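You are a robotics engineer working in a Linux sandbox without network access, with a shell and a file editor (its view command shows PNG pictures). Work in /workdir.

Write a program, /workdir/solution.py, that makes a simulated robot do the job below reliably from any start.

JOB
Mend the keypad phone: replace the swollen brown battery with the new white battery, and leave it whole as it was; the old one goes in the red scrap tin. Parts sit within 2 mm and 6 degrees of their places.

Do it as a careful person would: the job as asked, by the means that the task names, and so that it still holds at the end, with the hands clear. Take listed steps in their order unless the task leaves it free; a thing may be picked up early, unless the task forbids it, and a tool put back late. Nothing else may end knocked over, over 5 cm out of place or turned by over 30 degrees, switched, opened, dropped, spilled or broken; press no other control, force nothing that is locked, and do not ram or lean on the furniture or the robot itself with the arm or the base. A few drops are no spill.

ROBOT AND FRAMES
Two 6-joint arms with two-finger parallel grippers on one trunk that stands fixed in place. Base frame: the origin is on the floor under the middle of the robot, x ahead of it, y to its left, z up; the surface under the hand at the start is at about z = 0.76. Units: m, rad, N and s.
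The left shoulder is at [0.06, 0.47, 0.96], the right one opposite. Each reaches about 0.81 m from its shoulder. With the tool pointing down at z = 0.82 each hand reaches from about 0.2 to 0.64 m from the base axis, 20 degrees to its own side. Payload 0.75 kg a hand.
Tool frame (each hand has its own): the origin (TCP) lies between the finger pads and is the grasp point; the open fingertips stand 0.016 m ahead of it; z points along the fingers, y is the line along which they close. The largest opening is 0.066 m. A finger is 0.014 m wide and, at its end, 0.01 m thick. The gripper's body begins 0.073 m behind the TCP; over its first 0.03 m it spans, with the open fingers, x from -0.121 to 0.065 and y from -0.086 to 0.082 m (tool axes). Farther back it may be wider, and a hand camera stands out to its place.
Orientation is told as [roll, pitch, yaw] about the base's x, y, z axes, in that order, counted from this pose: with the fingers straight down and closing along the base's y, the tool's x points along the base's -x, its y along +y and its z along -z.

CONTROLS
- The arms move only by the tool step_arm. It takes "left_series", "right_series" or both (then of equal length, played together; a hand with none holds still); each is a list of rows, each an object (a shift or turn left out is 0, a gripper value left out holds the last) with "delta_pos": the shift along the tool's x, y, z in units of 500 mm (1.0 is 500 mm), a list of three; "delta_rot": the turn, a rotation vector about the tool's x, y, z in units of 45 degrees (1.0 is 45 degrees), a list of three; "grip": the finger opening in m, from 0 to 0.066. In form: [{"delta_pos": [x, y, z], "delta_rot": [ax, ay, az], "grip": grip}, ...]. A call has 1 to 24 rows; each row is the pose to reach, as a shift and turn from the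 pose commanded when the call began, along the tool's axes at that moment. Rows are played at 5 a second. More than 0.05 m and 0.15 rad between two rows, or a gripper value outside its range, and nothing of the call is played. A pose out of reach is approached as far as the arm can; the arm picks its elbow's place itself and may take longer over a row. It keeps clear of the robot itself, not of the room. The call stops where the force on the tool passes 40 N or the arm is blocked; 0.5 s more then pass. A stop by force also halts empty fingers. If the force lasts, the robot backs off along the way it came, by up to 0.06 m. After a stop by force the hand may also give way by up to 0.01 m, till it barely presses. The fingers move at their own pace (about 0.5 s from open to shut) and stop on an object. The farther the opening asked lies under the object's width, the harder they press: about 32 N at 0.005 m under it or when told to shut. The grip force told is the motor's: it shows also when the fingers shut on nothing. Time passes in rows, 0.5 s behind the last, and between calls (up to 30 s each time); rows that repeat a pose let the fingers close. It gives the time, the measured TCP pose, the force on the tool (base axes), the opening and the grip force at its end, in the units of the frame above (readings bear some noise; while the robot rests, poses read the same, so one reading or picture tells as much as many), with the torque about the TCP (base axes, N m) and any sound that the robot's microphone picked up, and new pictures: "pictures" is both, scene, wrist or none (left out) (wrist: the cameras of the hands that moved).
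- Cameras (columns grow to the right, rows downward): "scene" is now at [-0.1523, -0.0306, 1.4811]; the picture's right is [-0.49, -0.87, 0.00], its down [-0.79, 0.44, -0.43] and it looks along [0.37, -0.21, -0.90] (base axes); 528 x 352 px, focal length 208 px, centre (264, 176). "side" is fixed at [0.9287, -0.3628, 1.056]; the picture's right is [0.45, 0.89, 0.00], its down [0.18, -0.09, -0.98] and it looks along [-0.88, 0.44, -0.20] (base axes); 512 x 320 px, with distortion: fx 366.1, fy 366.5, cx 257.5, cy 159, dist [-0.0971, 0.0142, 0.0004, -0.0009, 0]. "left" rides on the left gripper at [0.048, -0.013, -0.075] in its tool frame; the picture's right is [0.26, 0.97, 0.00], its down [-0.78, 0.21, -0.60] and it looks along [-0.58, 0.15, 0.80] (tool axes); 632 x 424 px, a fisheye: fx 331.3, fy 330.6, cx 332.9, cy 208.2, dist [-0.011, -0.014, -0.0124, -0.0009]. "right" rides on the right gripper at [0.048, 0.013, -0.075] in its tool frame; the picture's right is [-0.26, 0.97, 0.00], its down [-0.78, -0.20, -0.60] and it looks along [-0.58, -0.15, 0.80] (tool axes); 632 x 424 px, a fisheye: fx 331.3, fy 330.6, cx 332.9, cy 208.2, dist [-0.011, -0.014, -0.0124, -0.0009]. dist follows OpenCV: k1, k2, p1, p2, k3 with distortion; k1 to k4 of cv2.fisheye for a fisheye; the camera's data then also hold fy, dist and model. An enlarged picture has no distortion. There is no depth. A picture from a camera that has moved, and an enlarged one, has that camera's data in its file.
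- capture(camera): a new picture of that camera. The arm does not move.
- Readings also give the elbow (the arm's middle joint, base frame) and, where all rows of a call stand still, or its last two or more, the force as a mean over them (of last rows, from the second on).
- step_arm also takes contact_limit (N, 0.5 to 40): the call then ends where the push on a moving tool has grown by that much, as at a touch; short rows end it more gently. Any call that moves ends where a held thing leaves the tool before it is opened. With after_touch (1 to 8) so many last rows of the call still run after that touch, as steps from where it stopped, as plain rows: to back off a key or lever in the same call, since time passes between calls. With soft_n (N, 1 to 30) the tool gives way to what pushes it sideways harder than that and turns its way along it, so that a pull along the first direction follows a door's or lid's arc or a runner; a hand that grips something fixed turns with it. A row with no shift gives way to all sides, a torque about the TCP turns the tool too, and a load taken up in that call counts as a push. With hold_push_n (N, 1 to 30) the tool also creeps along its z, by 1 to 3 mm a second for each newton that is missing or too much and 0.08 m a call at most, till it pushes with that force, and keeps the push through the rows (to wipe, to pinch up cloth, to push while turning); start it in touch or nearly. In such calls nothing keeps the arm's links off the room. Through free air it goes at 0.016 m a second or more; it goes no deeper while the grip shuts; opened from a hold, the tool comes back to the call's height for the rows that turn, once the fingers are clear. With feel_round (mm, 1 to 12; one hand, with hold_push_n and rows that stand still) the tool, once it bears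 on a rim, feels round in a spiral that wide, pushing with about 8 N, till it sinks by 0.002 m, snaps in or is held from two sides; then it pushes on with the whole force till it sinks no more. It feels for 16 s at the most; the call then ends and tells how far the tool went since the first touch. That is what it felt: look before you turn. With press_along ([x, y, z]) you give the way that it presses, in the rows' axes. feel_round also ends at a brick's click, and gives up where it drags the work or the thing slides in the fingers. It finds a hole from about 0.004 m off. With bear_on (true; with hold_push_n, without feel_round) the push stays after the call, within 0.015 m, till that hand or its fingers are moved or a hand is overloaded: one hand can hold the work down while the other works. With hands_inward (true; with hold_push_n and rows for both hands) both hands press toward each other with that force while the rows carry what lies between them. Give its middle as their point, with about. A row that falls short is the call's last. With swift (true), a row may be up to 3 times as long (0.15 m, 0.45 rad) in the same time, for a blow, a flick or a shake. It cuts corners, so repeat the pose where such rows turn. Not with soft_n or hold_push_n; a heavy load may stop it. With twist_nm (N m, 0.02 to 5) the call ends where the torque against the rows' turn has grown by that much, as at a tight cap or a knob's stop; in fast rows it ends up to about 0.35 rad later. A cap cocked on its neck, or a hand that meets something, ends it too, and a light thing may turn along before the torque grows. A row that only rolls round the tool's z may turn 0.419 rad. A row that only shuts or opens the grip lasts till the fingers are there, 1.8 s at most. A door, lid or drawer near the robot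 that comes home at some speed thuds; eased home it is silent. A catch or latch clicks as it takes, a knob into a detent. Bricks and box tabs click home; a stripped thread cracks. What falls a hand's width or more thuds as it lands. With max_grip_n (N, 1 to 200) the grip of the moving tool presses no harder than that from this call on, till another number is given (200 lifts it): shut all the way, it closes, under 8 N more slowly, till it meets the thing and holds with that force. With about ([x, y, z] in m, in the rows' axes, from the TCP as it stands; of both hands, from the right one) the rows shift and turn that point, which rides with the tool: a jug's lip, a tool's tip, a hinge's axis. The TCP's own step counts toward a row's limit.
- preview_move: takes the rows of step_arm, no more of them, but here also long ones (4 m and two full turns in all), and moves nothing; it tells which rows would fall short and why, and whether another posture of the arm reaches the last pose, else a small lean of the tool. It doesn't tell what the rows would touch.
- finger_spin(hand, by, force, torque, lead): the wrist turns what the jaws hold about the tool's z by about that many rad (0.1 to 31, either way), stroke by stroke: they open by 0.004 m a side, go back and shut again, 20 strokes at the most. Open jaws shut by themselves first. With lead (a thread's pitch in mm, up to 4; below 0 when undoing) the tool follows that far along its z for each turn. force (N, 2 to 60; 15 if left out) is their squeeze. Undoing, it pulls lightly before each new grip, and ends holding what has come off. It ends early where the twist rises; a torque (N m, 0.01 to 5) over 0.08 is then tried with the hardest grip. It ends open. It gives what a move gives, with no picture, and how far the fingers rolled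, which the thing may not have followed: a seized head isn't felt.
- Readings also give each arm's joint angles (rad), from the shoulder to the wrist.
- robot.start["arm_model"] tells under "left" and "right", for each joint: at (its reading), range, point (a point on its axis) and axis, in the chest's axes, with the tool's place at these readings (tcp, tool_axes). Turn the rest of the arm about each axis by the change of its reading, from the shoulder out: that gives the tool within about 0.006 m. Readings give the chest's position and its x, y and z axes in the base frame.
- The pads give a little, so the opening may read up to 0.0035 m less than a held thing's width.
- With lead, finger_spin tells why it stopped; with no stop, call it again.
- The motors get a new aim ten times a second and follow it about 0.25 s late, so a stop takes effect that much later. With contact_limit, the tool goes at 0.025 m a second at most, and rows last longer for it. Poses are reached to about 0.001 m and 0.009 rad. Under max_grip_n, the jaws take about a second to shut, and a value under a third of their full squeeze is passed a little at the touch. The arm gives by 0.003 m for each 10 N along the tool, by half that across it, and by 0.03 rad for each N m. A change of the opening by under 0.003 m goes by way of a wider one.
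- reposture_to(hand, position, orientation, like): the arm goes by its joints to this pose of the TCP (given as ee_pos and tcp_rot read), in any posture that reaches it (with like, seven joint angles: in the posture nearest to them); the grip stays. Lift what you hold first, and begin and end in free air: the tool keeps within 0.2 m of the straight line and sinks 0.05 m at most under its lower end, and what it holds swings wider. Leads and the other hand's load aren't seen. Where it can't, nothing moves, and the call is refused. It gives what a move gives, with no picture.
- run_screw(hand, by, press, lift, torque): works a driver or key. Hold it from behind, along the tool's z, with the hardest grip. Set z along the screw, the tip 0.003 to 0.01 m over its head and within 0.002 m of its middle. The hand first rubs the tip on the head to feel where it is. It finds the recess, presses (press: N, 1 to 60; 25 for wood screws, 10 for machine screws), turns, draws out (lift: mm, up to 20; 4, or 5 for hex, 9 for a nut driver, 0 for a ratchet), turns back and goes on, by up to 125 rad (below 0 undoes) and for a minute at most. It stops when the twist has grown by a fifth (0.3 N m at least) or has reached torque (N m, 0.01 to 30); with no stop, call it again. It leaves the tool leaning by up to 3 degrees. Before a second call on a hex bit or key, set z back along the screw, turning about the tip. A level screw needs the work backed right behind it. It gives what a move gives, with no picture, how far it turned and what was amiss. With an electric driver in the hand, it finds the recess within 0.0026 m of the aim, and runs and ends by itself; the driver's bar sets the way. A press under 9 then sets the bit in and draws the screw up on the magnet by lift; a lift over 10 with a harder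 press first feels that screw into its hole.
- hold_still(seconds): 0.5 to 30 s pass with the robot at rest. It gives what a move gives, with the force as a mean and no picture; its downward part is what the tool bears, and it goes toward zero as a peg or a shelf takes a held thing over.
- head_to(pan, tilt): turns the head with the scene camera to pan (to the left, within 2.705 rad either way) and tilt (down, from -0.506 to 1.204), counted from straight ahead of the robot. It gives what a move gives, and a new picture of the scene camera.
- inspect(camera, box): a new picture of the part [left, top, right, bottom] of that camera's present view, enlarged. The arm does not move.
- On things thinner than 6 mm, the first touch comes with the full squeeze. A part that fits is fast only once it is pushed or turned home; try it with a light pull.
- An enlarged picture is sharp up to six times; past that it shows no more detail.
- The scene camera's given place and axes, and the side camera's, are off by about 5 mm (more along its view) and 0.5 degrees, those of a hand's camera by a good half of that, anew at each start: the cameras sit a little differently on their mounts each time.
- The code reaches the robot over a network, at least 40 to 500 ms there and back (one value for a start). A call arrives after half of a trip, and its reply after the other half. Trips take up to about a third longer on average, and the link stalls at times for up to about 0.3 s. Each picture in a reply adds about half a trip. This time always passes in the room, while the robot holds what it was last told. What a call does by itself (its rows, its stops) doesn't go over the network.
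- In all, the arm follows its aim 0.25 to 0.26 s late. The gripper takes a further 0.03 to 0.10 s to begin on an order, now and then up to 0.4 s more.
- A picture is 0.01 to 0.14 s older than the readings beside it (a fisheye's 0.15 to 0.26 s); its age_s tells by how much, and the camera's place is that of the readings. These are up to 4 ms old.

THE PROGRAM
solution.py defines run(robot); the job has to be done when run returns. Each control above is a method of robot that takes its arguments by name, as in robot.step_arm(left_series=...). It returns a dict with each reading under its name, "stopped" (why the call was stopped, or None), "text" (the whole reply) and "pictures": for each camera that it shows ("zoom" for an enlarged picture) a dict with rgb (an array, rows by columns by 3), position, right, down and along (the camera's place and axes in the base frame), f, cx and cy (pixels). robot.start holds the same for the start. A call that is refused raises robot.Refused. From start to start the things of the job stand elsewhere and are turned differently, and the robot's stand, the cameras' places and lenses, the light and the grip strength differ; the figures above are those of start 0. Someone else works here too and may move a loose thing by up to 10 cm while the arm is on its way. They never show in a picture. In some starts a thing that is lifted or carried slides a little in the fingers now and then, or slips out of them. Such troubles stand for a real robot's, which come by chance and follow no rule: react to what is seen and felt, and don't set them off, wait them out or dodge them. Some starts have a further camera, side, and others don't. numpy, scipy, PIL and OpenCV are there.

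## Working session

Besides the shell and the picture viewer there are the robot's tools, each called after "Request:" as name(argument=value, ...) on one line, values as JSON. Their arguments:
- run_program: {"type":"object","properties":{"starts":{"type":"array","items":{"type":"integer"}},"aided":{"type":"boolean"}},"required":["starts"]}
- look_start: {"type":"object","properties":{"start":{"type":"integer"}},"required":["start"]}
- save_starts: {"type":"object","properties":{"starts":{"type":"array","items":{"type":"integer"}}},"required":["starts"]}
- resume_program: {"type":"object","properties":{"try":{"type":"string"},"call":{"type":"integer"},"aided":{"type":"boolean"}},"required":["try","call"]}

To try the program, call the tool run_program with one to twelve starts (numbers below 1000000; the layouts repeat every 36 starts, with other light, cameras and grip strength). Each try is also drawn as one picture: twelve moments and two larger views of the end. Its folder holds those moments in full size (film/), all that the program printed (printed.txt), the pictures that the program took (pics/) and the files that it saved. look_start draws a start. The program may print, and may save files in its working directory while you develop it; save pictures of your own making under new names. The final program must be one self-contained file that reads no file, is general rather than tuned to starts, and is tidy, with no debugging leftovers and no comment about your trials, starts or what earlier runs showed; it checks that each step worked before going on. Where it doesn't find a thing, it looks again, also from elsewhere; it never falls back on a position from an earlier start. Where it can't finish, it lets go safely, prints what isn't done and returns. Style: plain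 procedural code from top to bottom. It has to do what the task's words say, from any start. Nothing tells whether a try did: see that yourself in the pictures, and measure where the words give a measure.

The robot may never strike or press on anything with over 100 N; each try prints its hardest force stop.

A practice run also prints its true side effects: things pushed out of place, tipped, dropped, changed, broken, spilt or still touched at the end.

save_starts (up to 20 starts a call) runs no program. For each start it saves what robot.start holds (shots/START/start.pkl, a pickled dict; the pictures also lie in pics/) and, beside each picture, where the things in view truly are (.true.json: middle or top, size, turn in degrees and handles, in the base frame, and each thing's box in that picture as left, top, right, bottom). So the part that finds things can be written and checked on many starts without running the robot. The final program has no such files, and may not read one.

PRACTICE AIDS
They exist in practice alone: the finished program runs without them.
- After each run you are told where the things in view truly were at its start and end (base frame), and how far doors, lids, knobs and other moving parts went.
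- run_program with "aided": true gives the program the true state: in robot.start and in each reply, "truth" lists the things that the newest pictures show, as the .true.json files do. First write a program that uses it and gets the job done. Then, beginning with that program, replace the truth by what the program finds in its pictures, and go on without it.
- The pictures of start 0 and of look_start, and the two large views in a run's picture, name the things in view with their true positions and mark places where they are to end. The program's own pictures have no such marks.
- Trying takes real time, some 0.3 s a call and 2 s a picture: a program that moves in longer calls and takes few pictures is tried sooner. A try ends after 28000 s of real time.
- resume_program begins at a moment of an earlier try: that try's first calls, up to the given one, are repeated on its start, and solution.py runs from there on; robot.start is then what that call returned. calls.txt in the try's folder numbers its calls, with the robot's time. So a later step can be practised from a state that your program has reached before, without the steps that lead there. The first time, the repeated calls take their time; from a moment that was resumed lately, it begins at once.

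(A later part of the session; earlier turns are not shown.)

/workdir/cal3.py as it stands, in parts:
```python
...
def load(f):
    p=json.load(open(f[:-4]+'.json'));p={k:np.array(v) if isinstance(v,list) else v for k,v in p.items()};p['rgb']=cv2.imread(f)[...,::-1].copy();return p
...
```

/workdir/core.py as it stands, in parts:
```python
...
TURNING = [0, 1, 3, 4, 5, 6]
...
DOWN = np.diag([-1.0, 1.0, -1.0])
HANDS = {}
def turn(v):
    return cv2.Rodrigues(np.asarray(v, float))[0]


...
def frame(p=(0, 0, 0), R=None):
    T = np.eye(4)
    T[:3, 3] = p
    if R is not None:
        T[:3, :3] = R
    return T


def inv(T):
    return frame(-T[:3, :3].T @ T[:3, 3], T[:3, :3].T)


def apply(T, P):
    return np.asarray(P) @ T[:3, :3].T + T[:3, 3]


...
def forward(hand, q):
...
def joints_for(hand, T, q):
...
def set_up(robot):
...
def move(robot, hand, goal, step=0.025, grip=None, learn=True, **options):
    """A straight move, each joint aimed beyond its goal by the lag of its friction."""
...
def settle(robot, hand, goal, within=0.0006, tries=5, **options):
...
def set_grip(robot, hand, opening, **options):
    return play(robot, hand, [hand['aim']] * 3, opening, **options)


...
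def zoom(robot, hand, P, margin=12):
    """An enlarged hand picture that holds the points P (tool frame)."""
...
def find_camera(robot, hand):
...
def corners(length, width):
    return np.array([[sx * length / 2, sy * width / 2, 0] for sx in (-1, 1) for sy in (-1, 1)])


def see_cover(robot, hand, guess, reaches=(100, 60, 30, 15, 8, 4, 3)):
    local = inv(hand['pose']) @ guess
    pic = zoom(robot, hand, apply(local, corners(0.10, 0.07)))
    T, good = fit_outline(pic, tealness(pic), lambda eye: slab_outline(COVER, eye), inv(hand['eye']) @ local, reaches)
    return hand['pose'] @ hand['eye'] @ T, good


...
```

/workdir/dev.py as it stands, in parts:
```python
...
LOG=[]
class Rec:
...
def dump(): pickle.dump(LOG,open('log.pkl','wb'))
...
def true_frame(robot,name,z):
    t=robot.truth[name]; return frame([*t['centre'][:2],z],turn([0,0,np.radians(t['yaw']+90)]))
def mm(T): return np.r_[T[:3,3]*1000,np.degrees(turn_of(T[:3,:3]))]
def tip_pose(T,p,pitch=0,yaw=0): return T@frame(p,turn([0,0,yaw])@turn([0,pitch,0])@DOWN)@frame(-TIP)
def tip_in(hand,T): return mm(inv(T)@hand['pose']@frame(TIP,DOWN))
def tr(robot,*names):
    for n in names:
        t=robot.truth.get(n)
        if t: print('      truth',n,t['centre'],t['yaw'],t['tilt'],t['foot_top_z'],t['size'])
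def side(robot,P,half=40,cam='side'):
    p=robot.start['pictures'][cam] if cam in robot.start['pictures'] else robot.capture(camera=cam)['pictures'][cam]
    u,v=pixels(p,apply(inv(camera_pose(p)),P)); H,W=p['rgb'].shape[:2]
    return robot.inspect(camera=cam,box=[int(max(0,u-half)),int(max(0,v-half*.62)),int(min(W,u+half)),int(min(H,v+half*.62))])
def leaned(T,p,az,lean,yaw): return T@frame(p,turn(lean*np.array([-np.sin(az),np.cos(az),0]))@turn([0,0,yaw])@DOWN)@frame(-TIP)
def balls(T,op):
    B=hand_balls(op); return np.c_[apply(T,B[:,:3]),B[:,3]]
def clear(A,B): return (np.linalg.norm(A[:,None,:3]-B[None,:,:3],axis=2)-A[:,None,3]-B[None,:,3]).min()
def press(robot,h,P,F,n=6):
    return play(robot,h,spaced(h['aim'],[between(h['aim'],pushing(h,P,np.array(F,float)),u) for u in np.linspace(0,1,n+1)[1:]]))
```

View /workdir/runs/014_start2/pics/049_zoom.png

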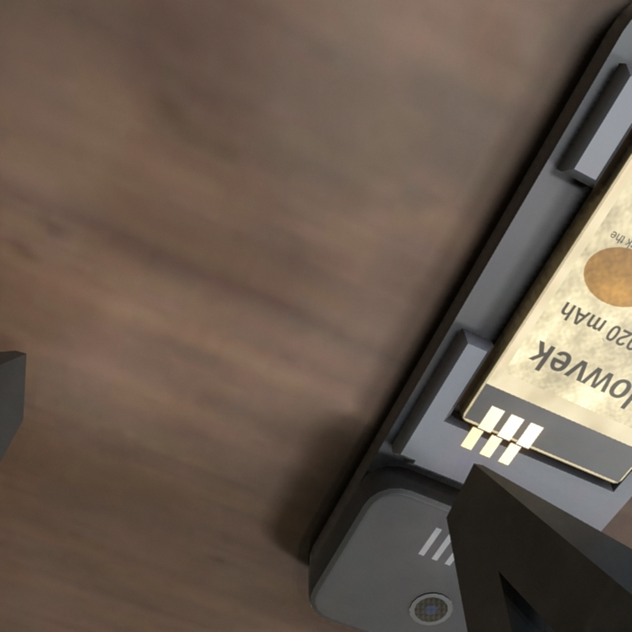

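```bash
cd /workdir && export OMP_NUM_THREADS=1 && python3 - <<'E'
import pickle,numpy as np
log=pickle.load(open('runs/014_start2/log.pkl','rb'))
for i in (11,26,46,47): 
    print(i,log[i][2]['text']); print([k for k in log[i][2]]); print()
import glob
for f in sorted(glob.glob('runs/*/log.pkl')):
    try: log=pickle.load(open(f,'rb'))
    except Exception as e: print(f,e); continue
    seen=set()
    for l in log:
        try: t=l[2]['text']
        except Exception: continue
        for s in t.split('\n'):
            if not s.startswith(('clock','left_','right_','chest','head pan')) and s[:25] not in seen and 'zoom' not in s: seen.add(s[:25]); print(f,s[:300])
E
```

```text
11 clock: 15.1
left_ee_pos: [0.4559, -0.0151, 0.7895]
left_tcp_rot: [-0.16, 0.666, 0.854]
left_contact_force: [-9.9, 10.0, 10.0]
left_mean force: [-3.03, 3.05, 4.26]
left_still pressing with: 8
left_ft_torque: [0.12, 0.21, -0.14]
left_opening: 0.0001
left_gripper_force: 25.8
left_joint angles: [0.689, 1.147, 0.0, 0.71, 0.717, 1.208, 1.361]
left_elbow: [0.2911, 0.281, 1.0298]
right_ee_pos: [0.3279, -0.2531, 0.9532]
right_tcp_rot: [0.007, -0.006, 0.002]
right_contact_force: [3.8, 2.1, -0.2]
right_mean force: [3.11, 3.03, -0.78]
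right_ft_torque: [-0.05, 0.05, -0.01]
right_opening: 0.066
right_gripper_force: 0.1
right_joint angles: [0.679, 0.01, 0.0, 1.922, 0.002, 1.201, 0.675]
right_elbow: [0.1101, -0.4285, 1.2603]
left joints allow a turn about the tool's z of: [4.363, -1.571]
chest position: [-0.0005, 0.001, 0.9596]
chest axes: [[1.0, 0.0, 0.0001], [0.0, 1.0, -0.0001], [-0.0001, 0.0001, 1.0]]
head pan, tilt: [0.215, 1.023]
['stopped', 'text', 'clock', 'left_ee_pos', 'left_tcp_rot', 'left_contact_force', 'left_mean force', 'left_still pressing with', 'left_ft_torque', 'left_opening', 'left_gripper_force', 'left_joint angles', 'left_elbow', 'right_ee_pos', 'right_tcp_rot', 'right_contact_force', 'right_mean force', 'right_ft_torque', 'right_opening', 'right_gripper_force', 'right_joint angles', 'right_elbow', "left joints allow a turn about the tool's z of", 'chest position', 'chest axes', 'head pan, tilt', 'truth', 'pictures']

26 clock: 30.4
left_ee_pos: [0.4573, -0.0164, 0.7897]
left_tcp_rot: [-0.167, 0.67, 0.853]
left_contact_force: [-9.0, 8.1, 10.3]
left_mean force: [-6.49, 6.07, 10.09]
left_still pressing with: 8
left_ft_torque: [-0.01, 0.12, -0.02]
left_opening: 0.0001
left_gripper_force: 25.9
left_joint angles: [0.689, 1.152, 0.0, 0.703, 0.724, 1.204, 1.358]
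left_elbow: [0.2924, 0.2793, 1.0277]
right_ee_pos: [0.3818, -0.0387, 0.7901]
right_tcp_rot: [-0.014, -0.527, 0.215]
right_contact_force: [0.4, -2.1, -0.1]
right_mean force: [0.03, -0.74, -0.57]
right_ft_torque: [0.2, 0.03, 0.02]
right_opening: 0.0494
right_gripper_force: 17.9
right_joint angles: [1.075, 0.691, 0.0, 1.566, -0.693, 0.656, 1.374]
right_elbow: [0.1735, -0.2644, 1.1547]
right joints allow a turn about the tool's z of: [1.571, -4.363]
chest position: [-0.0005, 0.0009, 0.9596]
chest axes: [[1.0, 0.0, 0.0002], [0.0, 1.0, 0.0], [-0.0002, 0.0, 1.0]]
head pan, tilt: [0.215, 1.023]
heard: pop
['stopped', 'text', 'clock', 'left_ee_pos', 'left_tcp_rot', 'left_contact_force', 'left_mean force', 'left_still pressing with', 'left_ft_torque', 'left_opening', 'left_gripper_force', 'left_joint angles', 'left_elbow', 'right_ee_pos', 'right_tcp_rot', 'right_contact_force', 'right_mean force', 'right_ft_torque', 'right_opening', 'right_gripper_force', 'right_joint angles', 'right_elbow', "right joints allow a turn about the tool's z of", 'chest position', 'chest axes', 'head pan, tilt', 'heard', 'truth', 'pictures']

46 clock: 61.3
left_ee_pos: [0.3551, 0.0019, 0.8854]
left_tcp_rot: [0.078, 0.138, -0.943]
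left_contact_force: [5.8, -9.6, -0.2]
left_ft_torque: [-0.1, 0.0, 0.03]
left_opening: 0.0659
left_gripper_force: 0.0
left_joint angles: [1.031, 0.991, 0.0, 0.553, -0.068, 1.744, 0.073]
left_elbow: [0.203, 0.2259, 1.0737]
right_ee_pos: [0.3613, -0.1925, 0.9036]
right_tcp_rot: [-0.011, -0.534, 0.205]
right_contact_force: [1.1, 2.3, -2.1]
right_ft_torque: [0.03, -0.03, 0.02]
right_opening: 0.0494
right_gripper_force: 18.0
right_joint angles: [0.915, 0.093, 0.0, 2.114, -0.625, 0.618, 1.171]
right_elbow: [0.1131, -0.4013, 1.2532]
left joints allow a turn about the tool's z of: [2.967, -2.967]
chest position: [-0.0004, 0.0009, 0.9596]
chest axes: [[1.0, 0.0, 0.0], [0.0, 1.0, 0.0], [0.0, 0.0, 1.0]]
head pan, tilt: [0.215, 1.023]
['stopped', 'text', 'clock', 'left_ee_pos', 'left_tcp_rot', 'left_contact_force', 'left_ft_torque', 'left_opening', 'left_gripper_force', 'left_joint angles', 'left_elbow', 'right_ee_pos', 'right_tcp_rot', 'right_contact_force', 'right_ft_torque', 'right_opening', 'right_gripper_force', 'right_joint angles', 'right_elbow', "left joints allow a turn about the tool's z of", 'chest position', 'chest axes', 'head pan, tilt', 'truth', 'pictures']

47 clock: 62.9
left_ee_pos: [0.3559, 0.0004, 0.8871]
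left_tcp_rot: [0.072, 0.175, -1.402]
left_contact_force: [-0.1, -1.5, -1.7]
left_ft_torque: [0.07, 0.07, 0.01]
left_opening: 0.0659
left_gripper_force: 0.1
left_joint angles: [1.054, 0.99, 0.0, 0.553, -0.131, 1.738, -0.368]
left_elbow: [0.1973, 0.2241, 1.0749]
right_ee_pos: [0.3613, -0.1925, 0.9037]
right_tcp_rot: [-0.01, -0.532, 0.204]
right_contact_force: [1.7, 2.0, -1.7]
right_ft_torque: [0.02, 0.0, 0.0]
right_opening: 0.0494
right_gripper_force: 17.6
right_joint angles: [0.915, 0.091, 0.0, 2.114, -0.625, 0.618, 1.171]
right_elbow: [0.1131, -0.4013, 1.2532]
left joints allow a turn about the tool's z of: [2.618, -3.316]
chest position: [-0.0004, 0.0009, 0.9596]
chest axes: [[1.0, 0.0, 0.0], [0.0, 1.0, 0.0], [0.0, 0.0, 1.0]]
head pan, tilt: [0.215, 1.023]
['stopped', 'text', 'clock', 'left_ee_pos', 'left_tcp_rot', 'left_contact_force', 'left_ft_torque', 'left_opening', 'left_gripper_force', 'left_joint angles', 'left_elbow', 'right_ee_pos', 'right_tcp_rot', 'right_contact_force', 'right_ft_torque', 'right_opening', 'right_gripper_force', 'right_joint angles', 'right_elbow', "left joints allow a turn about the tool's z of", 'chest position', 'chest axes', 'head pan, tilt', 'truth', 'pictures']

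runs/006_start0/log.pkl left joints allow a turn about the tool's z of: [3.491, -2.443]
runs/006_start0/log.pkl right joints allow a turn about the tool's z of: [1.571, -4.363]
runs/006_start0/log.pkl 5.06 times; it has an f, cx and cy of its own
runs/006_start0/log.pkl 4.65 times; it has an f, cx and cy of its own
runs/006_start0/log.pkl 5.36 times; it has an f, cx and cy of its own
runs/006_start0/log.pkl 5.21 times; it has an f, cx and cy of its own
runs/006_start0/log.pkl 5.54 times; it has an f, cx and cy of its own
runs/007_start0/log.pkl left joints allow a turn about the tool's z of: [3.491, -2.443]
runs/007_start0/log.pkl right joints allow a turn about the tool's z of: [2.094, -3.84]
runs/007_start5/log.pkl left joints allow a turn about the tool's z of: [3.491, -2.443]
runs/007_start5/log.pkl right joints allow a turn about the tool's z of: [2.094, -3.84]
runs/008_start0/log.pkl left joints allow a turn about the tool's z of: [3.491, -2.443]
runs/008_start0/log.pkl right joints allow a turn about the tool's z of: [1.571, -4.363]
runs/008_start0/log.pkl 1.77 times; it has an f, cx and cy of its own
runs/008_start0/log.pkl 2.39 times; it has an f, cx and cy of its own
runs/008_start0/log.pkl 1.96 times; it has an f, cx and cy of its own
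runs/008_start0/log.pkl 1.72 times; it has an f, cx and cy of its own
runs/008_start0/log.pkl 1.60 times; it has an f, cx and cy of its own
runs/008_start0/log.pkl 1.48 times; it has an f, cx and cy of its own
runs/008_start0/log.pkl 1.47 times; it has an f, cx and cy of its own
runs/008_start0/log.pkl 1.50 times; it has an f, cx and cy of its own
runs/008_start0/log.pkl 1.43 times; it has an f, cx and cy of its own
runs/008_start0/log.pkl 6.25 times; it has an f, cx and cy of its own
runs/008_start0/log.pkl 1.44 times; it has an f, cx and cy of its own
runs/008_start0/log.pkl 6.27 times; it has an f, cx and cy of its own
runs/009_start0/log.pkl left joints allow a turn about the tool's z of: [3.491, -2.443]
runs/009_start0/log.pkl right joints allow a turn about the tool's z of: [1.571, -4.363]
runs/009_start0/log.pkl 1.77 times; it has an f, cx and cy of its own
runs/009_start0/log.pkl 2.39 times; it has an f, cx and cy of its own
runs/009_start0/log.pkl 1.85 times; it has an f, cx and cy of its own
runs/009_start0/log.pkl 1.60 times; it has an f, cx and cy of its own
runs/009_start0/log.pkl 1.54 times; it has an f, cx and cy of its own
runs/009_start0/log.pkl 6.32 times; it has an f, cx and cy of its own
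runs/009_start0/log.pkl stopped in row 2 (right hand): the held thing left the tool; the commanded pose is now the measured one
runs/009_start0/log.pkl 1.55 times; it has an f, cx and cy of its own
runs/009_start0/log.pkl 1.52 times; it has an f, cx and cy of its own
runs/010_start0/log.pkl left joints allow a turn about the tool's z of: [3.491, -2.443]
runs/010_start0/log.pkl right joints allow a turn about the tool's z of: [1.571, -4.363]
runs/010_start0/log.pkl 1.77 times; it has an f, cx and cy of its own
runs/010_start0/log.pkl 2.39 times; it has an f, cx and cy of its own
runs/010_start0/log.pkl 1.83 times; it has an f, cx and cy of its own
runs/010_start0/log.pkl 1.59 times; it has an f, cx and cy of its own
runs/010_start0/log.pkl 1.46 times; it has an f, cx and cy of its own
runs/011_start0/log.pkl left joints allow a turn about the tool's z of: [3.491, -2.443]
runs/011_start0/log.pkl right joints allow a turn about the tool's z of: [1.745, -4.189]
runs/011_start0/log.pkl 1.65 times; it has an f, cx and cy of its own
runs/012_start18/log.pkl left joints allow a turn about the tool's z of: [3.491, -2.443]
runs/012_start18/log.pkl 1.73 times; it has an f, cx and cy of its own
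runs/012_start18/log.pkl right joints allow a turn about the tool's z of: [1.92, -4.014]
runs/012_start18/log.pkl 1.75 times; it has an f, cx and cy of its own
runs/012_start18/log.pkl 2.49 times; it has an f, cx and cy of its own
runs/012_start18/log.pkl 1.63 times; it has an f, cx and cy of its own
runs/012_start18/log.pkl 1.45 times; it has an f, cx and cy of its own
runs/012_start18/log.pkl 1.32 times; it has an f, cx and cy of its own
runs/012_start18/log.pkl 4.49 times; it has an f, cx and cy of its own
runs/012_start18/log.pkl 3.43 times; it has an f, cx and cy of its own
runs/012_start18/log.pkl 2.88 times; it has an f, cx and cy of its own
runs/012_start18/log.pkl 2.52 times; it has an f, cx and cy of its own
runs/012_start18/log.pkl 5.09 times; it has an f, cx and cy of its own
runs/013_start2/log.pkl right joints allow a turn about the tool's z of: [2.269, -3.665]
runs/013_start2/log.pkl 1.73 times; it has an f, cx and cy of its own
runs/013_start2/log.pkl left joints allow a turn about the tool's z of: [4.363, -1.571]
runs/013_start2/log.pkl 1.76 times; it has an f, cx and cy of its own
runs/013_start2/log.pkl 2.05 times; it has an f, cx and cy of its own
runs/013_start2/log.pkl 1.38 times; it has an f, cx and cy of its own
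runs/013_start2/log.pkl 1.56 times; it has an f, cx and cy of its own
runs/013_start2/log.pkl heard: pop
runs/013_start2/log.pkl 1.25 times; it has an f, cx and cy of its own
runs/013_start2/log.pkl 2.29 times; it has an f, cx and cy of its own
runs/013_start2/log.pkl 1.26 times; it has an f, cx and cy of its own
runs/013_start2/log.pkl 5.08 times; it has an f, cx and cy of its own
runs/014_start2/log.pkl right joints allow a turn about the tool's z of: [2.269, -3.665]
runs/014_start2/log.pkl 1.73 times; it has an f, cx and cy of its own
runs/014_start2/log.pkl left joints allow a turn about the tool's z of: [4.363, -1.571]
runs/014_start2/log.pkl 1.76 times; it has an f, cx and cy of its own
runs/014_start2/log.pkl 2.06 times; it has an f, cx and cy of its own
runs/014_start2/log.pkl 1.36 times; it has an f, cx and cy of its own
runs/014_start2/log.pkl 2.04 times; it has an f, cx and cy of its own
runs/014_start2/log.pkl 1.56 times; it has an f, cx and cy of its own
runs/014_start2/log.pkl 1.39 times; it has an f, cx and cy of its own
runs/014_start2/log.pkl heard: pop
runs/014_start2/log.pkl 1.23 times; it has an f, cx and cy of its own
runs/014_start2/log.pkl 6.34 times; it has an f, cx and cy of its own
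runs/014_start2/log.pkl 2.60 times; it has an f, cx and cy of its own
runs/014_start2/log.pkl 2.09 times; it has an f, cx and cy of its own
runs/014_start2/log.pkl 1.64 times; it has an f, cx and cy of its own
runs/014_start2/log.pkl 3.30 times; it has an f, cx and cy of its own
runs/014_start2/log.pkl 1.86 times; it has an f, cx and cy of its own
runs/014_start2/log.pkl 6.28 times; it has an f, cx and cy of its own
```

```bash
cd /workdir && export OMP_NUM_THREADS=1 && cat > an5.py <<'E'
from core import *
import pickle,sys
np.set_printoptions(suppress=True, linewidth=200, precision=3)
class Rb: pass
for run,name,lo,hi in (('014_start2','right',0,99),('013_start2','right',0,99),('012_start18','right',0,99),('012_start18','left',0,99),('011_start0','right',0,99),('010_start0','right',0,99),('014_start2','left',0,10)):
    log=pickle.load(open('runs/%s/log.pkl'%run,'rb'))
    rb=Rb(); rb.start=log[0][2]; set_up(rb); h=HANDS[name]
    X,Y=[],[]
    for i in range(max(lo,1),min(hi,len(log)-1)):
        n,k,o,c=log[i]
        if n!='step_arm' or name+'_series' not in k or o['stopped']: continue
        aim=log[i+1][3][name]['aim']
        q=np.array(o[name+'_joint angles'])[TURNING]
        qa=joints_for(h,aim,q); J=forward(h,q)[1]
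        W=np.r_[o[name+'_contact_force'],o[name+'_ft_torque']]
        X.append(J.T@W); Y.append(qa-q)
    X,Y=np.array(X),np.array(Y)
    if len(X)<4: continue
    print(run,name,len(X))
    for j in range(6):
        A=np.c_[X[:,j],np.ones(len(X))]; c=np.linalg.lstsq(A,Y[:,j],rcond=None)[0]
        print('   j',j,'K %.1f'%(-1/c[0]),'bias %.1f'%(c[1]*1000),'res %.1f'%(np.std(Y[:,j]-A@c)*1000),'sd %.1f'%(Y[:,j].std()*1000),'tau range',X[:,j].min().round(2),X[:,j].max().round(2))
E
python3 an5.py
```

```text
014_start2 right 16
   j 0 K 763.1 bias 0.2 res 2.3 sd 2.5 tau range -0.83 1.29
   j 1 K 90.8 bias -7.6 res 12.6 sd 17.3 tau range -1.62 2.89
   j 2 K 280.4 bias 0.7 res 2.9 sd 6.7 tau range -2.62 2.47
   j 3 K 240.6 bias 1.3 res 4.9 sd 4.9 tau range -0.32 0.36
   j 4 K 982.3 bias -2.3 res 4.5 sd 4.6 tau range -1.7 1.54
   j 5 K -46.9 bias -2.5 res 6.0 sd 6.1 tau range -0.07 0.08
013_start2 right 17
   j 0 K 3752.3 bias -0.2 res 2.2 sd 2.2 tau range -1.24 0.83
   j 1 K 161.9 bias -10.2 res 14.6 sd 17.3 tau range -1.82 3.63
   j 2 K 335.1 bias 1.6 res 3.2 sd 6.7 tau range -2.87 3.14
   j 3 K 137.5 bias 0.5 res 4.2 sd 4.7 tau range -0.36 0.57
   j 4 K 1544.1 bias -5.8 res 3.0 sd 3.1 tau range -1.56 1.59
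   j 5 K 52.0 bias 0.2 res 4.3 sd 4.4 tau range -0.09 0.07
012_start18 right 25
   j 0 K 719.1 bias 1.7 res 1.9 sd 2.0 tau range -0.8 1.14
   j 1 K 207.5 bias -3.0 res 9.1 sd 20.9 tau range -1.7 14.03
   j 2 K 369.9 bias 1.9 res 3.9 sd 10.3 tau range -2.02 12.3
   j 3 K 103.5 bias 11.1 res 7.7 sd 7.9 tau range -0.32 0.4
   j 4 K 258.9 bias -4.3 res 5.0 sd 6.8 tau range -1.46 3.7
   j 5 K 16.8 bias -5.5 res 7.8 sd 8.1 tau range -0.05 0.1
012_start18 left 9
   j 0 K 160.1 bias 4.7 res 4.2 sd 22.4 tau range -8.3 0.76
   j 1 K 201.7 bias 2.8 res 10.9 sd 34.4 tau range -17.95 -0.09
   j 2 K 282.8 bias -0.9 res 2.6 sd 15.3 tau range -10.72 2.23
   j 3 K 112.0 bias -4.3 res 2.3 sd 10.7 tau range -0.37 2.97
   j 4 K -8333.6 bias -1.2 res 5.0 sd 5.0 tau range -1.5 1.74
   j 5 K 15.9 bias 0.0 res 3.6 sd 17.4 tau range -0.27 0.59
010_start0 right 26
   j 0 K 154.3 bias 0.8 res 2.8 sd 6.2 tau range -2.85 0.3
   j 1 K 416.1 bias -10.7 res 16.3 sd 18.4 tau range -8.79 2.34
   j 2 K 592.9 bias 10.7 res 6.4 sd 8.9 tau range -7.18 3.93
   j 3 K 86.3 bias 3.1 res 2.3 sd 4.2 tau range -0.99 0.19
   j 4 K 4013.5 bias -7.7 res 6.9 sd 6.9 tau range -2.78 2.95
   j 5 K 14.9 bias 0.1 res 2.9 sd 3.4 tau range -0.04 0.07
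014_start2 left 4
   j 0 K -632.5 bias -0.1 res 0.4 sd 2.3 tau range -1.65 2.21
   j 1 K -51.5 bias -13.8 res 14.6 sd 19.3 tau range -0.35 1.34
   j 2 K 463.7 bias 6.4 res 7.2 sd 8.6 tau range -2.48 2.95
   j 3 K -17745.2 bias -0.3 res 2.2 sd 2.2 tau range -0.32 0.06
   j 4 K -5631.8 bias -7.5 res 0.7 sd 0.8 tau range -2.71 2.91
   j 5 K -229.1 bias -1.3 res 3.9 sd 3.9 tau range -0.03 0.03
```

```bash
cd /workdir && export OMP_NUM_THREADS=1 && sed -i 's/^STIFFNESS = .*/STIFFNESS = np.array([160.0, 200.0, 300.0, 100.0, 100.0, 16.0])/' core.py && cat > e12.py <<'E'
def run(robot):
    robot=Rec(robot); set_up(robot)
    L,R=HANDS['left'],HANDS['right']
    C=true_frame(robot,'teal battery cover',0.776)
    move(robot,L,frame([0.33,0.30,0.95],DOWN))
    h=R
    move(robot,h,tip_pose(C,[-0.03,0,0.06]))
    find_camera(robot,h)
    for z in (0.02,0.006,-0.005):
        C,good=see_cover(robot,h,C); print('tip',tip_in(h,C),good,mm(C))
        n=len(LOG); ok=settle(robot,h,tip_pose(C,[0,0,z],0),step=0.01,tries=3)
    r=set_grip(robot,h,0.04,max_grip_n=20); r=set_grip(robot,h,0.04); print(r['right_opening'],r['right_gripper_force'])
    r=set_grip(robot,h,0.0,max_grip_n=200); r=set_grip(robot,h,0.0); print(r['right_opening'],r['right_gripper_force'])
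    C,good=see_cover(robot,h,C); print('tip',tip_in(h,C),good,mm(C))
    held=inv(C)@h['pose']
    for a in (0.03,0.06,0.1,0.15,0.2,0.25,0.3):
        r=move(robot,h,C@frame([0,0,0.002],turn([0,a,0]))@held,step=0.003,learn=False)
        C2,good=see_cover(robot,h,h['pose']@inv(held)); print(a,'tip',tip_in(h,C2),good,mm(inv(C)@C2),h['force'],r['right_ft_torque']); tr(robot,'teal battery cover','black keypad phone')
        if 'heard' in r: break
    side(robot,C[:3,3],40)
    dump()
E
cat core.py dev.py e12.py > solution.py
```

```text
(no output)
```

Request:
run_program(starts=[2], aided=true)

```text
start 2: the program ran to its end; ended at 34 s after 35 calls; force stops 0; side effects: kp cover is still touched; kp swollen does not stay where it was left; kp cover does not stay where it was left; picture: runs/015_start2/film.png
truly, at the start (base frame, m): black keypad phone middle [0.403, -0.037, 0.768], turned -81.0 degrees; new white battery middle [0.415, 0.163, 0.763], turned 50.0 degrees; teal battery cover middle [0.385, -0.04, 0.772], turned -81.0 degrees; tin top [0.338, -0.184, 0.764], turned -101.0 degrees; red scrap tin middle [0.338, -0.184, 0.774], turned -101.0 degrees; battery rest middle [0.31, 0.079, 0.766], turned -105.0 degrees; charging board middle [0.55, -0.01, 0.763], turned -86.0 degrees; power bank button middle [0.614, -0.145, 0.779], slid to -0.0 (shut 0.0, open 0.002); soldering iron power button middle [0.625, -0.215, 0.796], slid to -0.0 (shut 0.0, open 0.002); red opened phone middle [0.535, 0.32, 0.764], turned -90.0 degrees; cordless soldering iron middle [0.693, -0.215, 0.786], turned 0.0 degrees; hot plate dial middle [0.685, 0.172, 0.788], turned to -50.0 degrees (shut -50.0, open 50.0); soldering iron rest middle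 [0.674, -0.215, 0.774], turned 0.0 degrees
truly, at the end (base frame, m): black keypad phone middle [0.406, -0.035, 0.774], turned -81.0 degrees; new white battery middle [0.415, 0.163, 0.763], turned 50.0 degrees; teal battery cover middle [0.388, -0.038, 0.78], turned -81.0 degrees; tin top [0.338, -0.184, 0.764], turned -101.0 degrees; battery rest middle [0.31, 0.079, 0.766], turned -105.0 degrees; red scrap tin middle [0.338, -0.184, 0.774], turned -101.0 degrees; charging board middle [0.55, -0.01, 0.763], turned -86.0 degrees; power bank button middle [0.614, -0.145, 0.779], slid to -0.0 (shut 0.0, open 0.002); charger power button middle [0.677, -0.032, 0.785], slid to -0.0 (shut 0.0, open 0.002); red opened phone middle [0.535, 0.32, 0.764], turned -90.0 degrees; soldering iron power button middle [0.625, -0.215, 0.796], slid to -0.0 (shut 0.0, open 0.002); wireless power bank middle [0.695, -0.12, 0.769], turned -90.0 degrees; cordless soldering iron middle [0.693, -0.215, 0.786], turned 0.0 degrees; soldering iron rest middle [0.674, -0.215, 0.774], turned 0.0 degrees; battery charger middle [0.725, 0.0, 0.774], turned -90.0 degrees; charger lid middle [0.737, 0.001, 0.793], turned to -0.0 degrees (shut 0.0, open 105.0)
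truly, parts that move: power bank button slides from 0 (shut) to 2 (open) mm: -0 at the start, -0 to -0 on the way, -0 at the end; soldering iron power button slides from 0 (shut) to 2 (open) mm: -0 at the start, -0 to -0 on the way, -0 at the end; hot plate dial turns from -50 (shut) to 50 (open) degrees: -50 at the start, -50 to -50 on the way, -50 at the end; hot plate power button slides from 0 (shut) to 2 (open) mm: -0 at the start, -0 to -0 on the way, -0 at the end; charger lid turns from 0 (shut) to 105 (open) degrees: -0 at the start, -0 to -0 on the way, -0 at the end; charger power button slides from 0 (shut) to 2 (open) mm: -0 at the start, -0 to -0 on the way, -0 at the end
.05  -2.07  11.33]
0.0495 19.1
0.0492 32.4
tip [-0.78  0.05 -5.99  0.01  0.2  -0.68] 0.8870967741935484 [385.91 -40.35 774.83  -0.87  -2.05  11.51]
0.03 tip [-0.79  0.07 -5.98  0.09  0.22 -0.66] 0.9193548387096774 [-0.32  0.32  1.75 -0.13  1.81  0.1 ] [-6.5 -8.3  1.9] [0.08, -0.1, 0.0]
      truth teal battery cover [0.385, -0.041, 0.774] -81.0 2 [0.769, 0.779] [0.05, 0.079, 0.008]
      truth black keypad phone [0.403, -0.038, 0.77] -81.0 2 [0.76, 0.779] [0.05, 0.116, 0.016]
0.06 tip [-0.8   0.07 -5.98  0.11  0.27 -0.67] 0.9032258064516129 [0.46 0.79 3.32 0.02 3.12 0.22] [ -7.6 -10.3   1.5] [0.12, -0.21, -0.07]
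      truth teal battery cover [0.386, -0.04, 0.776] -80.0 3 [0.769, 0.782] [0.05, 0.079, 0.008]
      truth black keypad phone [0.404, -0.037, 0.771] -80.0 3 [0.76, 0.782] [0.05, 0.116, 0.016]
0.1 tip [-0.87  0.08 -5.92  0.28  1.23 -0.61] 0.9032258064516129 [ 2.03  1.49  4.25 -0.04  4.59 -0.13] [-8.9 -9.6  3.2] [0.13, -0.3, -0.03]
      truth teal battery cover [0.387, -0.039, 0.777] -81.0 4 [0.77, 0.784] [0.05, 0.079, 0.008]
      truth black keypad phone [0.405, -0.036, 0.772] -81.0 4 [0.76, 0.784] [0.05, 0.116, 0.016]
0.15 tip [-1.02  0.12 -5.79  0.7   3.22 -0.48] 0.9193548387096774 [ 2.49  1.76  5.56 -0.24  5.17  0.03] [ -8.7 -10.8   3.5] [0.18, -0.35, -0.04]
      truth teal battery cover [0.387, -0.039, 0.778] -81.0 5 [0.771, 0.786] [0.05, 0.079, 0.008]
      truth black keypad phone [0.405, -0.036, 0.773] -81.0 5 [0.76, 0.786] [0.05, 0.116, 0.016]
0.2 tip [-1.2   0.14 -5.68  1.09  5.36 -0.36] 0.9032258064516129 [ 3.57  1.9   6.09 -0.43  5.93 -0.24] [-7.9 -9.3  3.6] [0.24, -0.38, -0.02]
      truth teal battery cover [0.388, -0.038, 0.779] -81.0 6 [0.771, 0.787] [0.05, 0.079, 0.008]
      truth black keypad phone [0.406, -0.035, 0.774] -81.0 6 [0.76, 0.787] [0.05, 0.116, 0.016]
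0.25 tip [-1.38  0.15 -5.62  1.16  7.84 -0.24] 0.8548387096774194 [ 4.36  1.75  6.53 -0.47  5.93 -0.21] [ -8.6 -10.5   2.8] [0.24, -0.37, 0.01]
      truth teal battery cover [0.388, -0.038, 0.779] -81.0 6 [0.771, 0.788] [0.05, 0.079, 0.008]
      truth black keypad phone [0.406, -0.036, 0.774] -81.0 6 [0.76, 0.787] [0.05, 0.116, 0.016]
0.3 tip [-1.51  0.15 -5.56  1.16  9.88 -0.17] 0.8709677419354839 [ 3.81  2.28  6.65 -0.7   6.59 -0.36] [ -9.  -11.1   3.5] [0.23, -0.45, 0.05]
      truth teal battery cover [0.388, -0.038, 0.78] -81.0 6 [0.771, 0.789] [0.05, 0.079, 0.008]
      truth black keypad phone [0.406, -0.035, 0.774] -81.0 6 [0.76, 0.789] [0.05, 0.116, 0.016]
```

```bash
cd /workdir && export OMP_NUM_THREADS=1 && cat > e13.py <<'E'
def run(robot):
    robot=Rec(robot); set_up(robot)
    L,R=HANDS['left'],HANDS['right']
    C=true_frame(robot,'teal battery cover',0.776)
    move(robot,R,frame([0.33,-0.25,0.95],DOWN))
    find_camera(robot,R)
    az,lean,yaw=np.radians([55,40,45])
    move(robot,L,leaned(C,[0.08,0.08,0.07],az,lean,yaw))
    find_camera(robot,L)
    h=R
    move(robot,h,tip_pose(C,[-0.06,-0.03,0.06],-0.5))
    move(robot,h,tip_pose(C,[-0.02,0,0.04],-0.5))
    for z in (0.02,0.006,-0.0042):
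        C,good=see_cover(robot,h,C); print('tip',tip_in(h,C),good,mm(C))
        n=len(LOG); ok=settle(robot,h,tip_pose(C,[0,0,z],-0.5),step=0.01,tries=3); print(ok,len(LOG)-n,h['bias']*1000)
    r=set_grip(robot,h,0.04,max_grip_n=20); r=set_grip(robot,h,0.04); print(r['right_opening'],r['right_gripper_force'])
    r=set_grip(robot,h,0.0,max_grip_n=200); print(r['right_opening'],r['right_gripper_force'])
    C,good=see_cover(robot,h,C); print('tip',tip_in(h,C),good,mm(C))
    held=inv(C)@h['pose']
    CL=true_frame(robot,'teal battery cover',0.776)
    CL=frame([-0.005,0.011,-0.004])@CL
    settle(robot,L,leaned(CL,[0.056,0.003,0.02],az,lean,yaw),step=0.01,tries=2,grip=0.0)
    settle(robot,L,leaned(CL,[0.056,0.003,0.008],az,lean,yaw),step=0.005,tries=2,grip=0.0)
    print('clear',clear(balls(L['pose'],0),balls(R['pose'],0.05)))
    PL=leaned(CL,[0.056,0.003,0.005],az,lean,yaw)
    for F in (4,8,12):
        press(robot,L,PL,[0,0,-F],4); print('L',F,tip_in(L,CL),L['force'])
    P0=R['pose']
    for F in (1,2,3,4,5,6,8,10,12):
        r=press(robot,R,P0,[0,0,F],3); print('F',F,R['force'],L['force'],mm(inv(C)@R['pose']@inv(held)),tip_in(L,CL))
        C2,good=see_cover(robot,h,h['pose']@inv(held)); print('tip',tip_in(h,C2),good,mm(C2)); tr(robot,'teal battery cover','black keypad phone')
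        if R['pose'][2,3]>P0[2,3]+0.008 or 'heard' in r: break
    move(robot,R,frame([0,0,0.02])@R['pose'],step=0.003)
    move(robot,R,frame([-0.02,-0.15,0.09])@R['pose'])
    move(robot,L,frame([0,0,0.03])@L['pose'],step=0.01)
    move(robot,L,frame([0,0.03,0.03])@L['pose'],step=0.01,grip=0.066)
    side(robot,C[:3,3],40)
    for p,pitch,yaw in (([0,0,0.015],0,0),([0.02,0,0.015],0.5,0),([0,0,0.015],0.0,np.pi/2),([0,0,0.015],0.0,-np.pi/2)):
        move(robot,L,tip_pose(CL,np.array(p)+[0,0,0.01],pitch,yaw))
        settle(robot,L,tip_pose(CL,p,pitch,yaw),tries=2)
        zoom(robot,L,apply(inv(L['pose'])@CL,corners(0.09,0.06)))
    dump()
E
cat core.py dev.py e13.py > solution.py
```

```text
(no output)
```

Request:
run_program(starts=[2], aided=true)

```text
start 2: the program ran to its end; ended at 78 s after 55 calls; force stops 0; side effects: none; picture: runs/016_start2/film.png
truly, at the start (base frame, m): black keypad phone middle [0.403, -0.037, 0.768], turned -81.0 degrees; new white battery middle [0.415, 0.163, 0.763], turned 50.0 degrees; teal battery cover middle [0.385, -0.04, 0.772], turned -81.0 degrees; tin top [0.338, -0.184, 0.764], turned -101.0 degrees; red scrap tin middle [0.338, -0.184, 0.774], turned -101.0 degrees; battery rest middle [0.31, 0.079, 0.766], turned -105.0 degrees; charging board middle [0.55, -0.01, 0.763], turned -86.0 degrees; power bank button middle [0.614, -0.145, 0.779], slid to -0.0 (shut 0.0, open 0.002); soldering iron power button middle [0.625, -0.215, 0.796], slid to -0.0 (shut 0.0, open 0.002); red opened phone middle [0.535, 0.32, 0.764], turned -90.0 degrees; cordless soldering iron middle [0.693, -0.215, 0.786], turned 0.0 degrees; hot plate dial middle [0.685, 0.172, 0.788], turned to -50.0 degrees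 (shut -50.0, open 50.0); soldering iron rest middle [0.674, -0.215, 0.774], turned 0.0 degrees
truly, at the end (base frame, m): black keypad phone middle [0.404, -0.04, 0.768], turned -81.0 degrees; new white battery middle [0.415, 0.163, 0.763], turned 50.0 degrees; teal battery cover middle [0.382, -0.089, 0.77], turned -80.0 degrees; swollen brown battery middle [0.384, -0.043, 0.77], turned -81.0 degrees; tin top [0.338, -0.184, 0.764], turned -101.0 degrees; red scrap tin middle [0.338, -0.184, 0.774], turned -101.0 degrees; battery rest middle [0.31, 0.079, 0.766], turned -105.0 degrees; charging board middle [0.55, -0.01, 0.763], turned -86.0 degrees; power bank button middle [0.614, -0.145, 0.779], slid to -0.0 (shut 0.0, open 0.002); soldering iron power button middle [0.625, -0.215, 0.796], slid to -0.0 (shut 0.0, open 0.002); cordless soldering iron middle [0.693, -0.215, 0.786], turned 0.0 degrees; soldering iron rest middle [0.674, -0.215, 0.774], turned 0.0 degrees; wireless power bank middle [0.695, -0.12, 0.769], turned -90.0 degrees; battery charger middle [0.725, 0.0, 0.774], turned -90.0 degrees; charger lid middle [0.737, 0.001, 0.793], turned to -0.0 degrees (shut 0.0, open 105.0); hot plate dial middle [0.685, 0.172, 0.788], turned to -50.0 degrees (shut -50.0, open 50.0)
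truly, parts that move: power bank button slides from 0 (shut) to 2 (open) mm: -0 at the start, -0 to -0 on the way, -0 at the end; soldering iron power button slides from 0 (shut) to 2 (open) mm: -0 at the start, -0 to -0 on the way, -0 at the end; hot plate dial turns from -50 (shut) to 50 (open) degrees: -50 at the start, -50 to -50 on the way, -50 at the end; charger lid turns from 0 (shut) to 105 (open) degrees: -0 at the start, -0 to -0 on the way, -0 at the end; hot plate power button slides from 0 (shut) to 2 (open) mm: -0 at the start, -0 to -0 on the way, -0 at the end; charger power button slides from 0 (shut) to 2 (open) mm: -0 at the start, -0 to -0 on the way, -0 at the end
 6.45 -22.28  34.84  43.45]
tip [  0.22   0.14  -3.95  -0.48 -28.95  -0.31] 0.8548387096774194 [384.55 -39.   775.98  -0.98  -1.63  11.97]
      truth teal battery cover [0.386, -0.042, 0.771] -81.0 0 [0.767, 0.776] [0.05, 0.079, 0.008]
      truth black keypad phone [0.404, -0.039, 0.768] -81.0 0 [0.76, 0.776] [0.05, 0.116, 0.016]
   call 32 step_arm heard: pop
F 2 [ 1.3 -0.3 -3.5] [ 3.  -1.4 20.1] [ 0.52 -0.56 -0.14  0.05  0.06 -0.06] [ 56.35   3.32   6.71 -22.33  34.93  43.49]
tip [  0.29   0.11  -3.97  -0.42 -28.94  -0.29] 0.8225806451612904 [384.47 -38.99 775.99  -1.03  -1.65  11.93]
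      truth teal battery cover [0.386, -0.042, 0.772] -81.0 0 [0.768, 0.776] [0.05, 0.079, 0.008]
      truth black keypad phone [0.404, -0.039, 0.768] -81.0 0 [0.76, 0.776] [0.05, 0.116, 0.016]
   call 35 step_arm stopped in row 5 (right hand): the held thing left the tool; the commanded pose is now the measured one
   call 39 step_arm left hand out of reach, approached as far as the arm can: row 9 (row 9: the arm would meet the other arm; short by 0.003 m and 0.035 rad)
   call 40 step_arm left hand out of reach, approached as far as the arm can: row 3 (row 3: the arm would meet the other arm; short by 0.011 m and 0.035 rad)
   call 41 step_arm left hand out of reach, approached as far as the arm can: row 3 (row 3: the arm would meet the other arm; short by 0.004 m and 0.017 rad)
   call 47 step_arm left hand out of reach, approached as far as the arm can: row 15 (row 15: the arm would meet the other arm; short by 0.005 m and 0.07 rad)
   call 48 step_arm left hand out of reach, approached as far as the arm can: row 4 (row 4: the arm would meet the other arm; short by 0.014 m and 0.017 rad)
   call 49 step_arm left hand out of reach, approached as far as the arm can: row 5 (row 5: the arm would meet the other arm; short by 0.015 m and 0.017 rad)
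   call 51 step_arm left hand out of reach, approached as far as the arm can: row 23 (row 23: the arm would meet the other arm; short by 0.003 m and 0.105 rad)
   call 52 step_arm left hand out of reach, approached as far as the arm can: row 1 (row 1: the arm would meet the other arm; short by 0.008 m and 0.122 rad)
   call 53 step_arm left hand out of reach, approached as far as the arm can: row 8 (row 8: the arm would meet the other arm; short by 0.004 m and 0.035 rad)
   call 54 step_arm left hand out of reach, approached as far as the arm can: row 11 (row 11: the arm would meet the other arm; short by 0.007 m and 0.052 rad)
```

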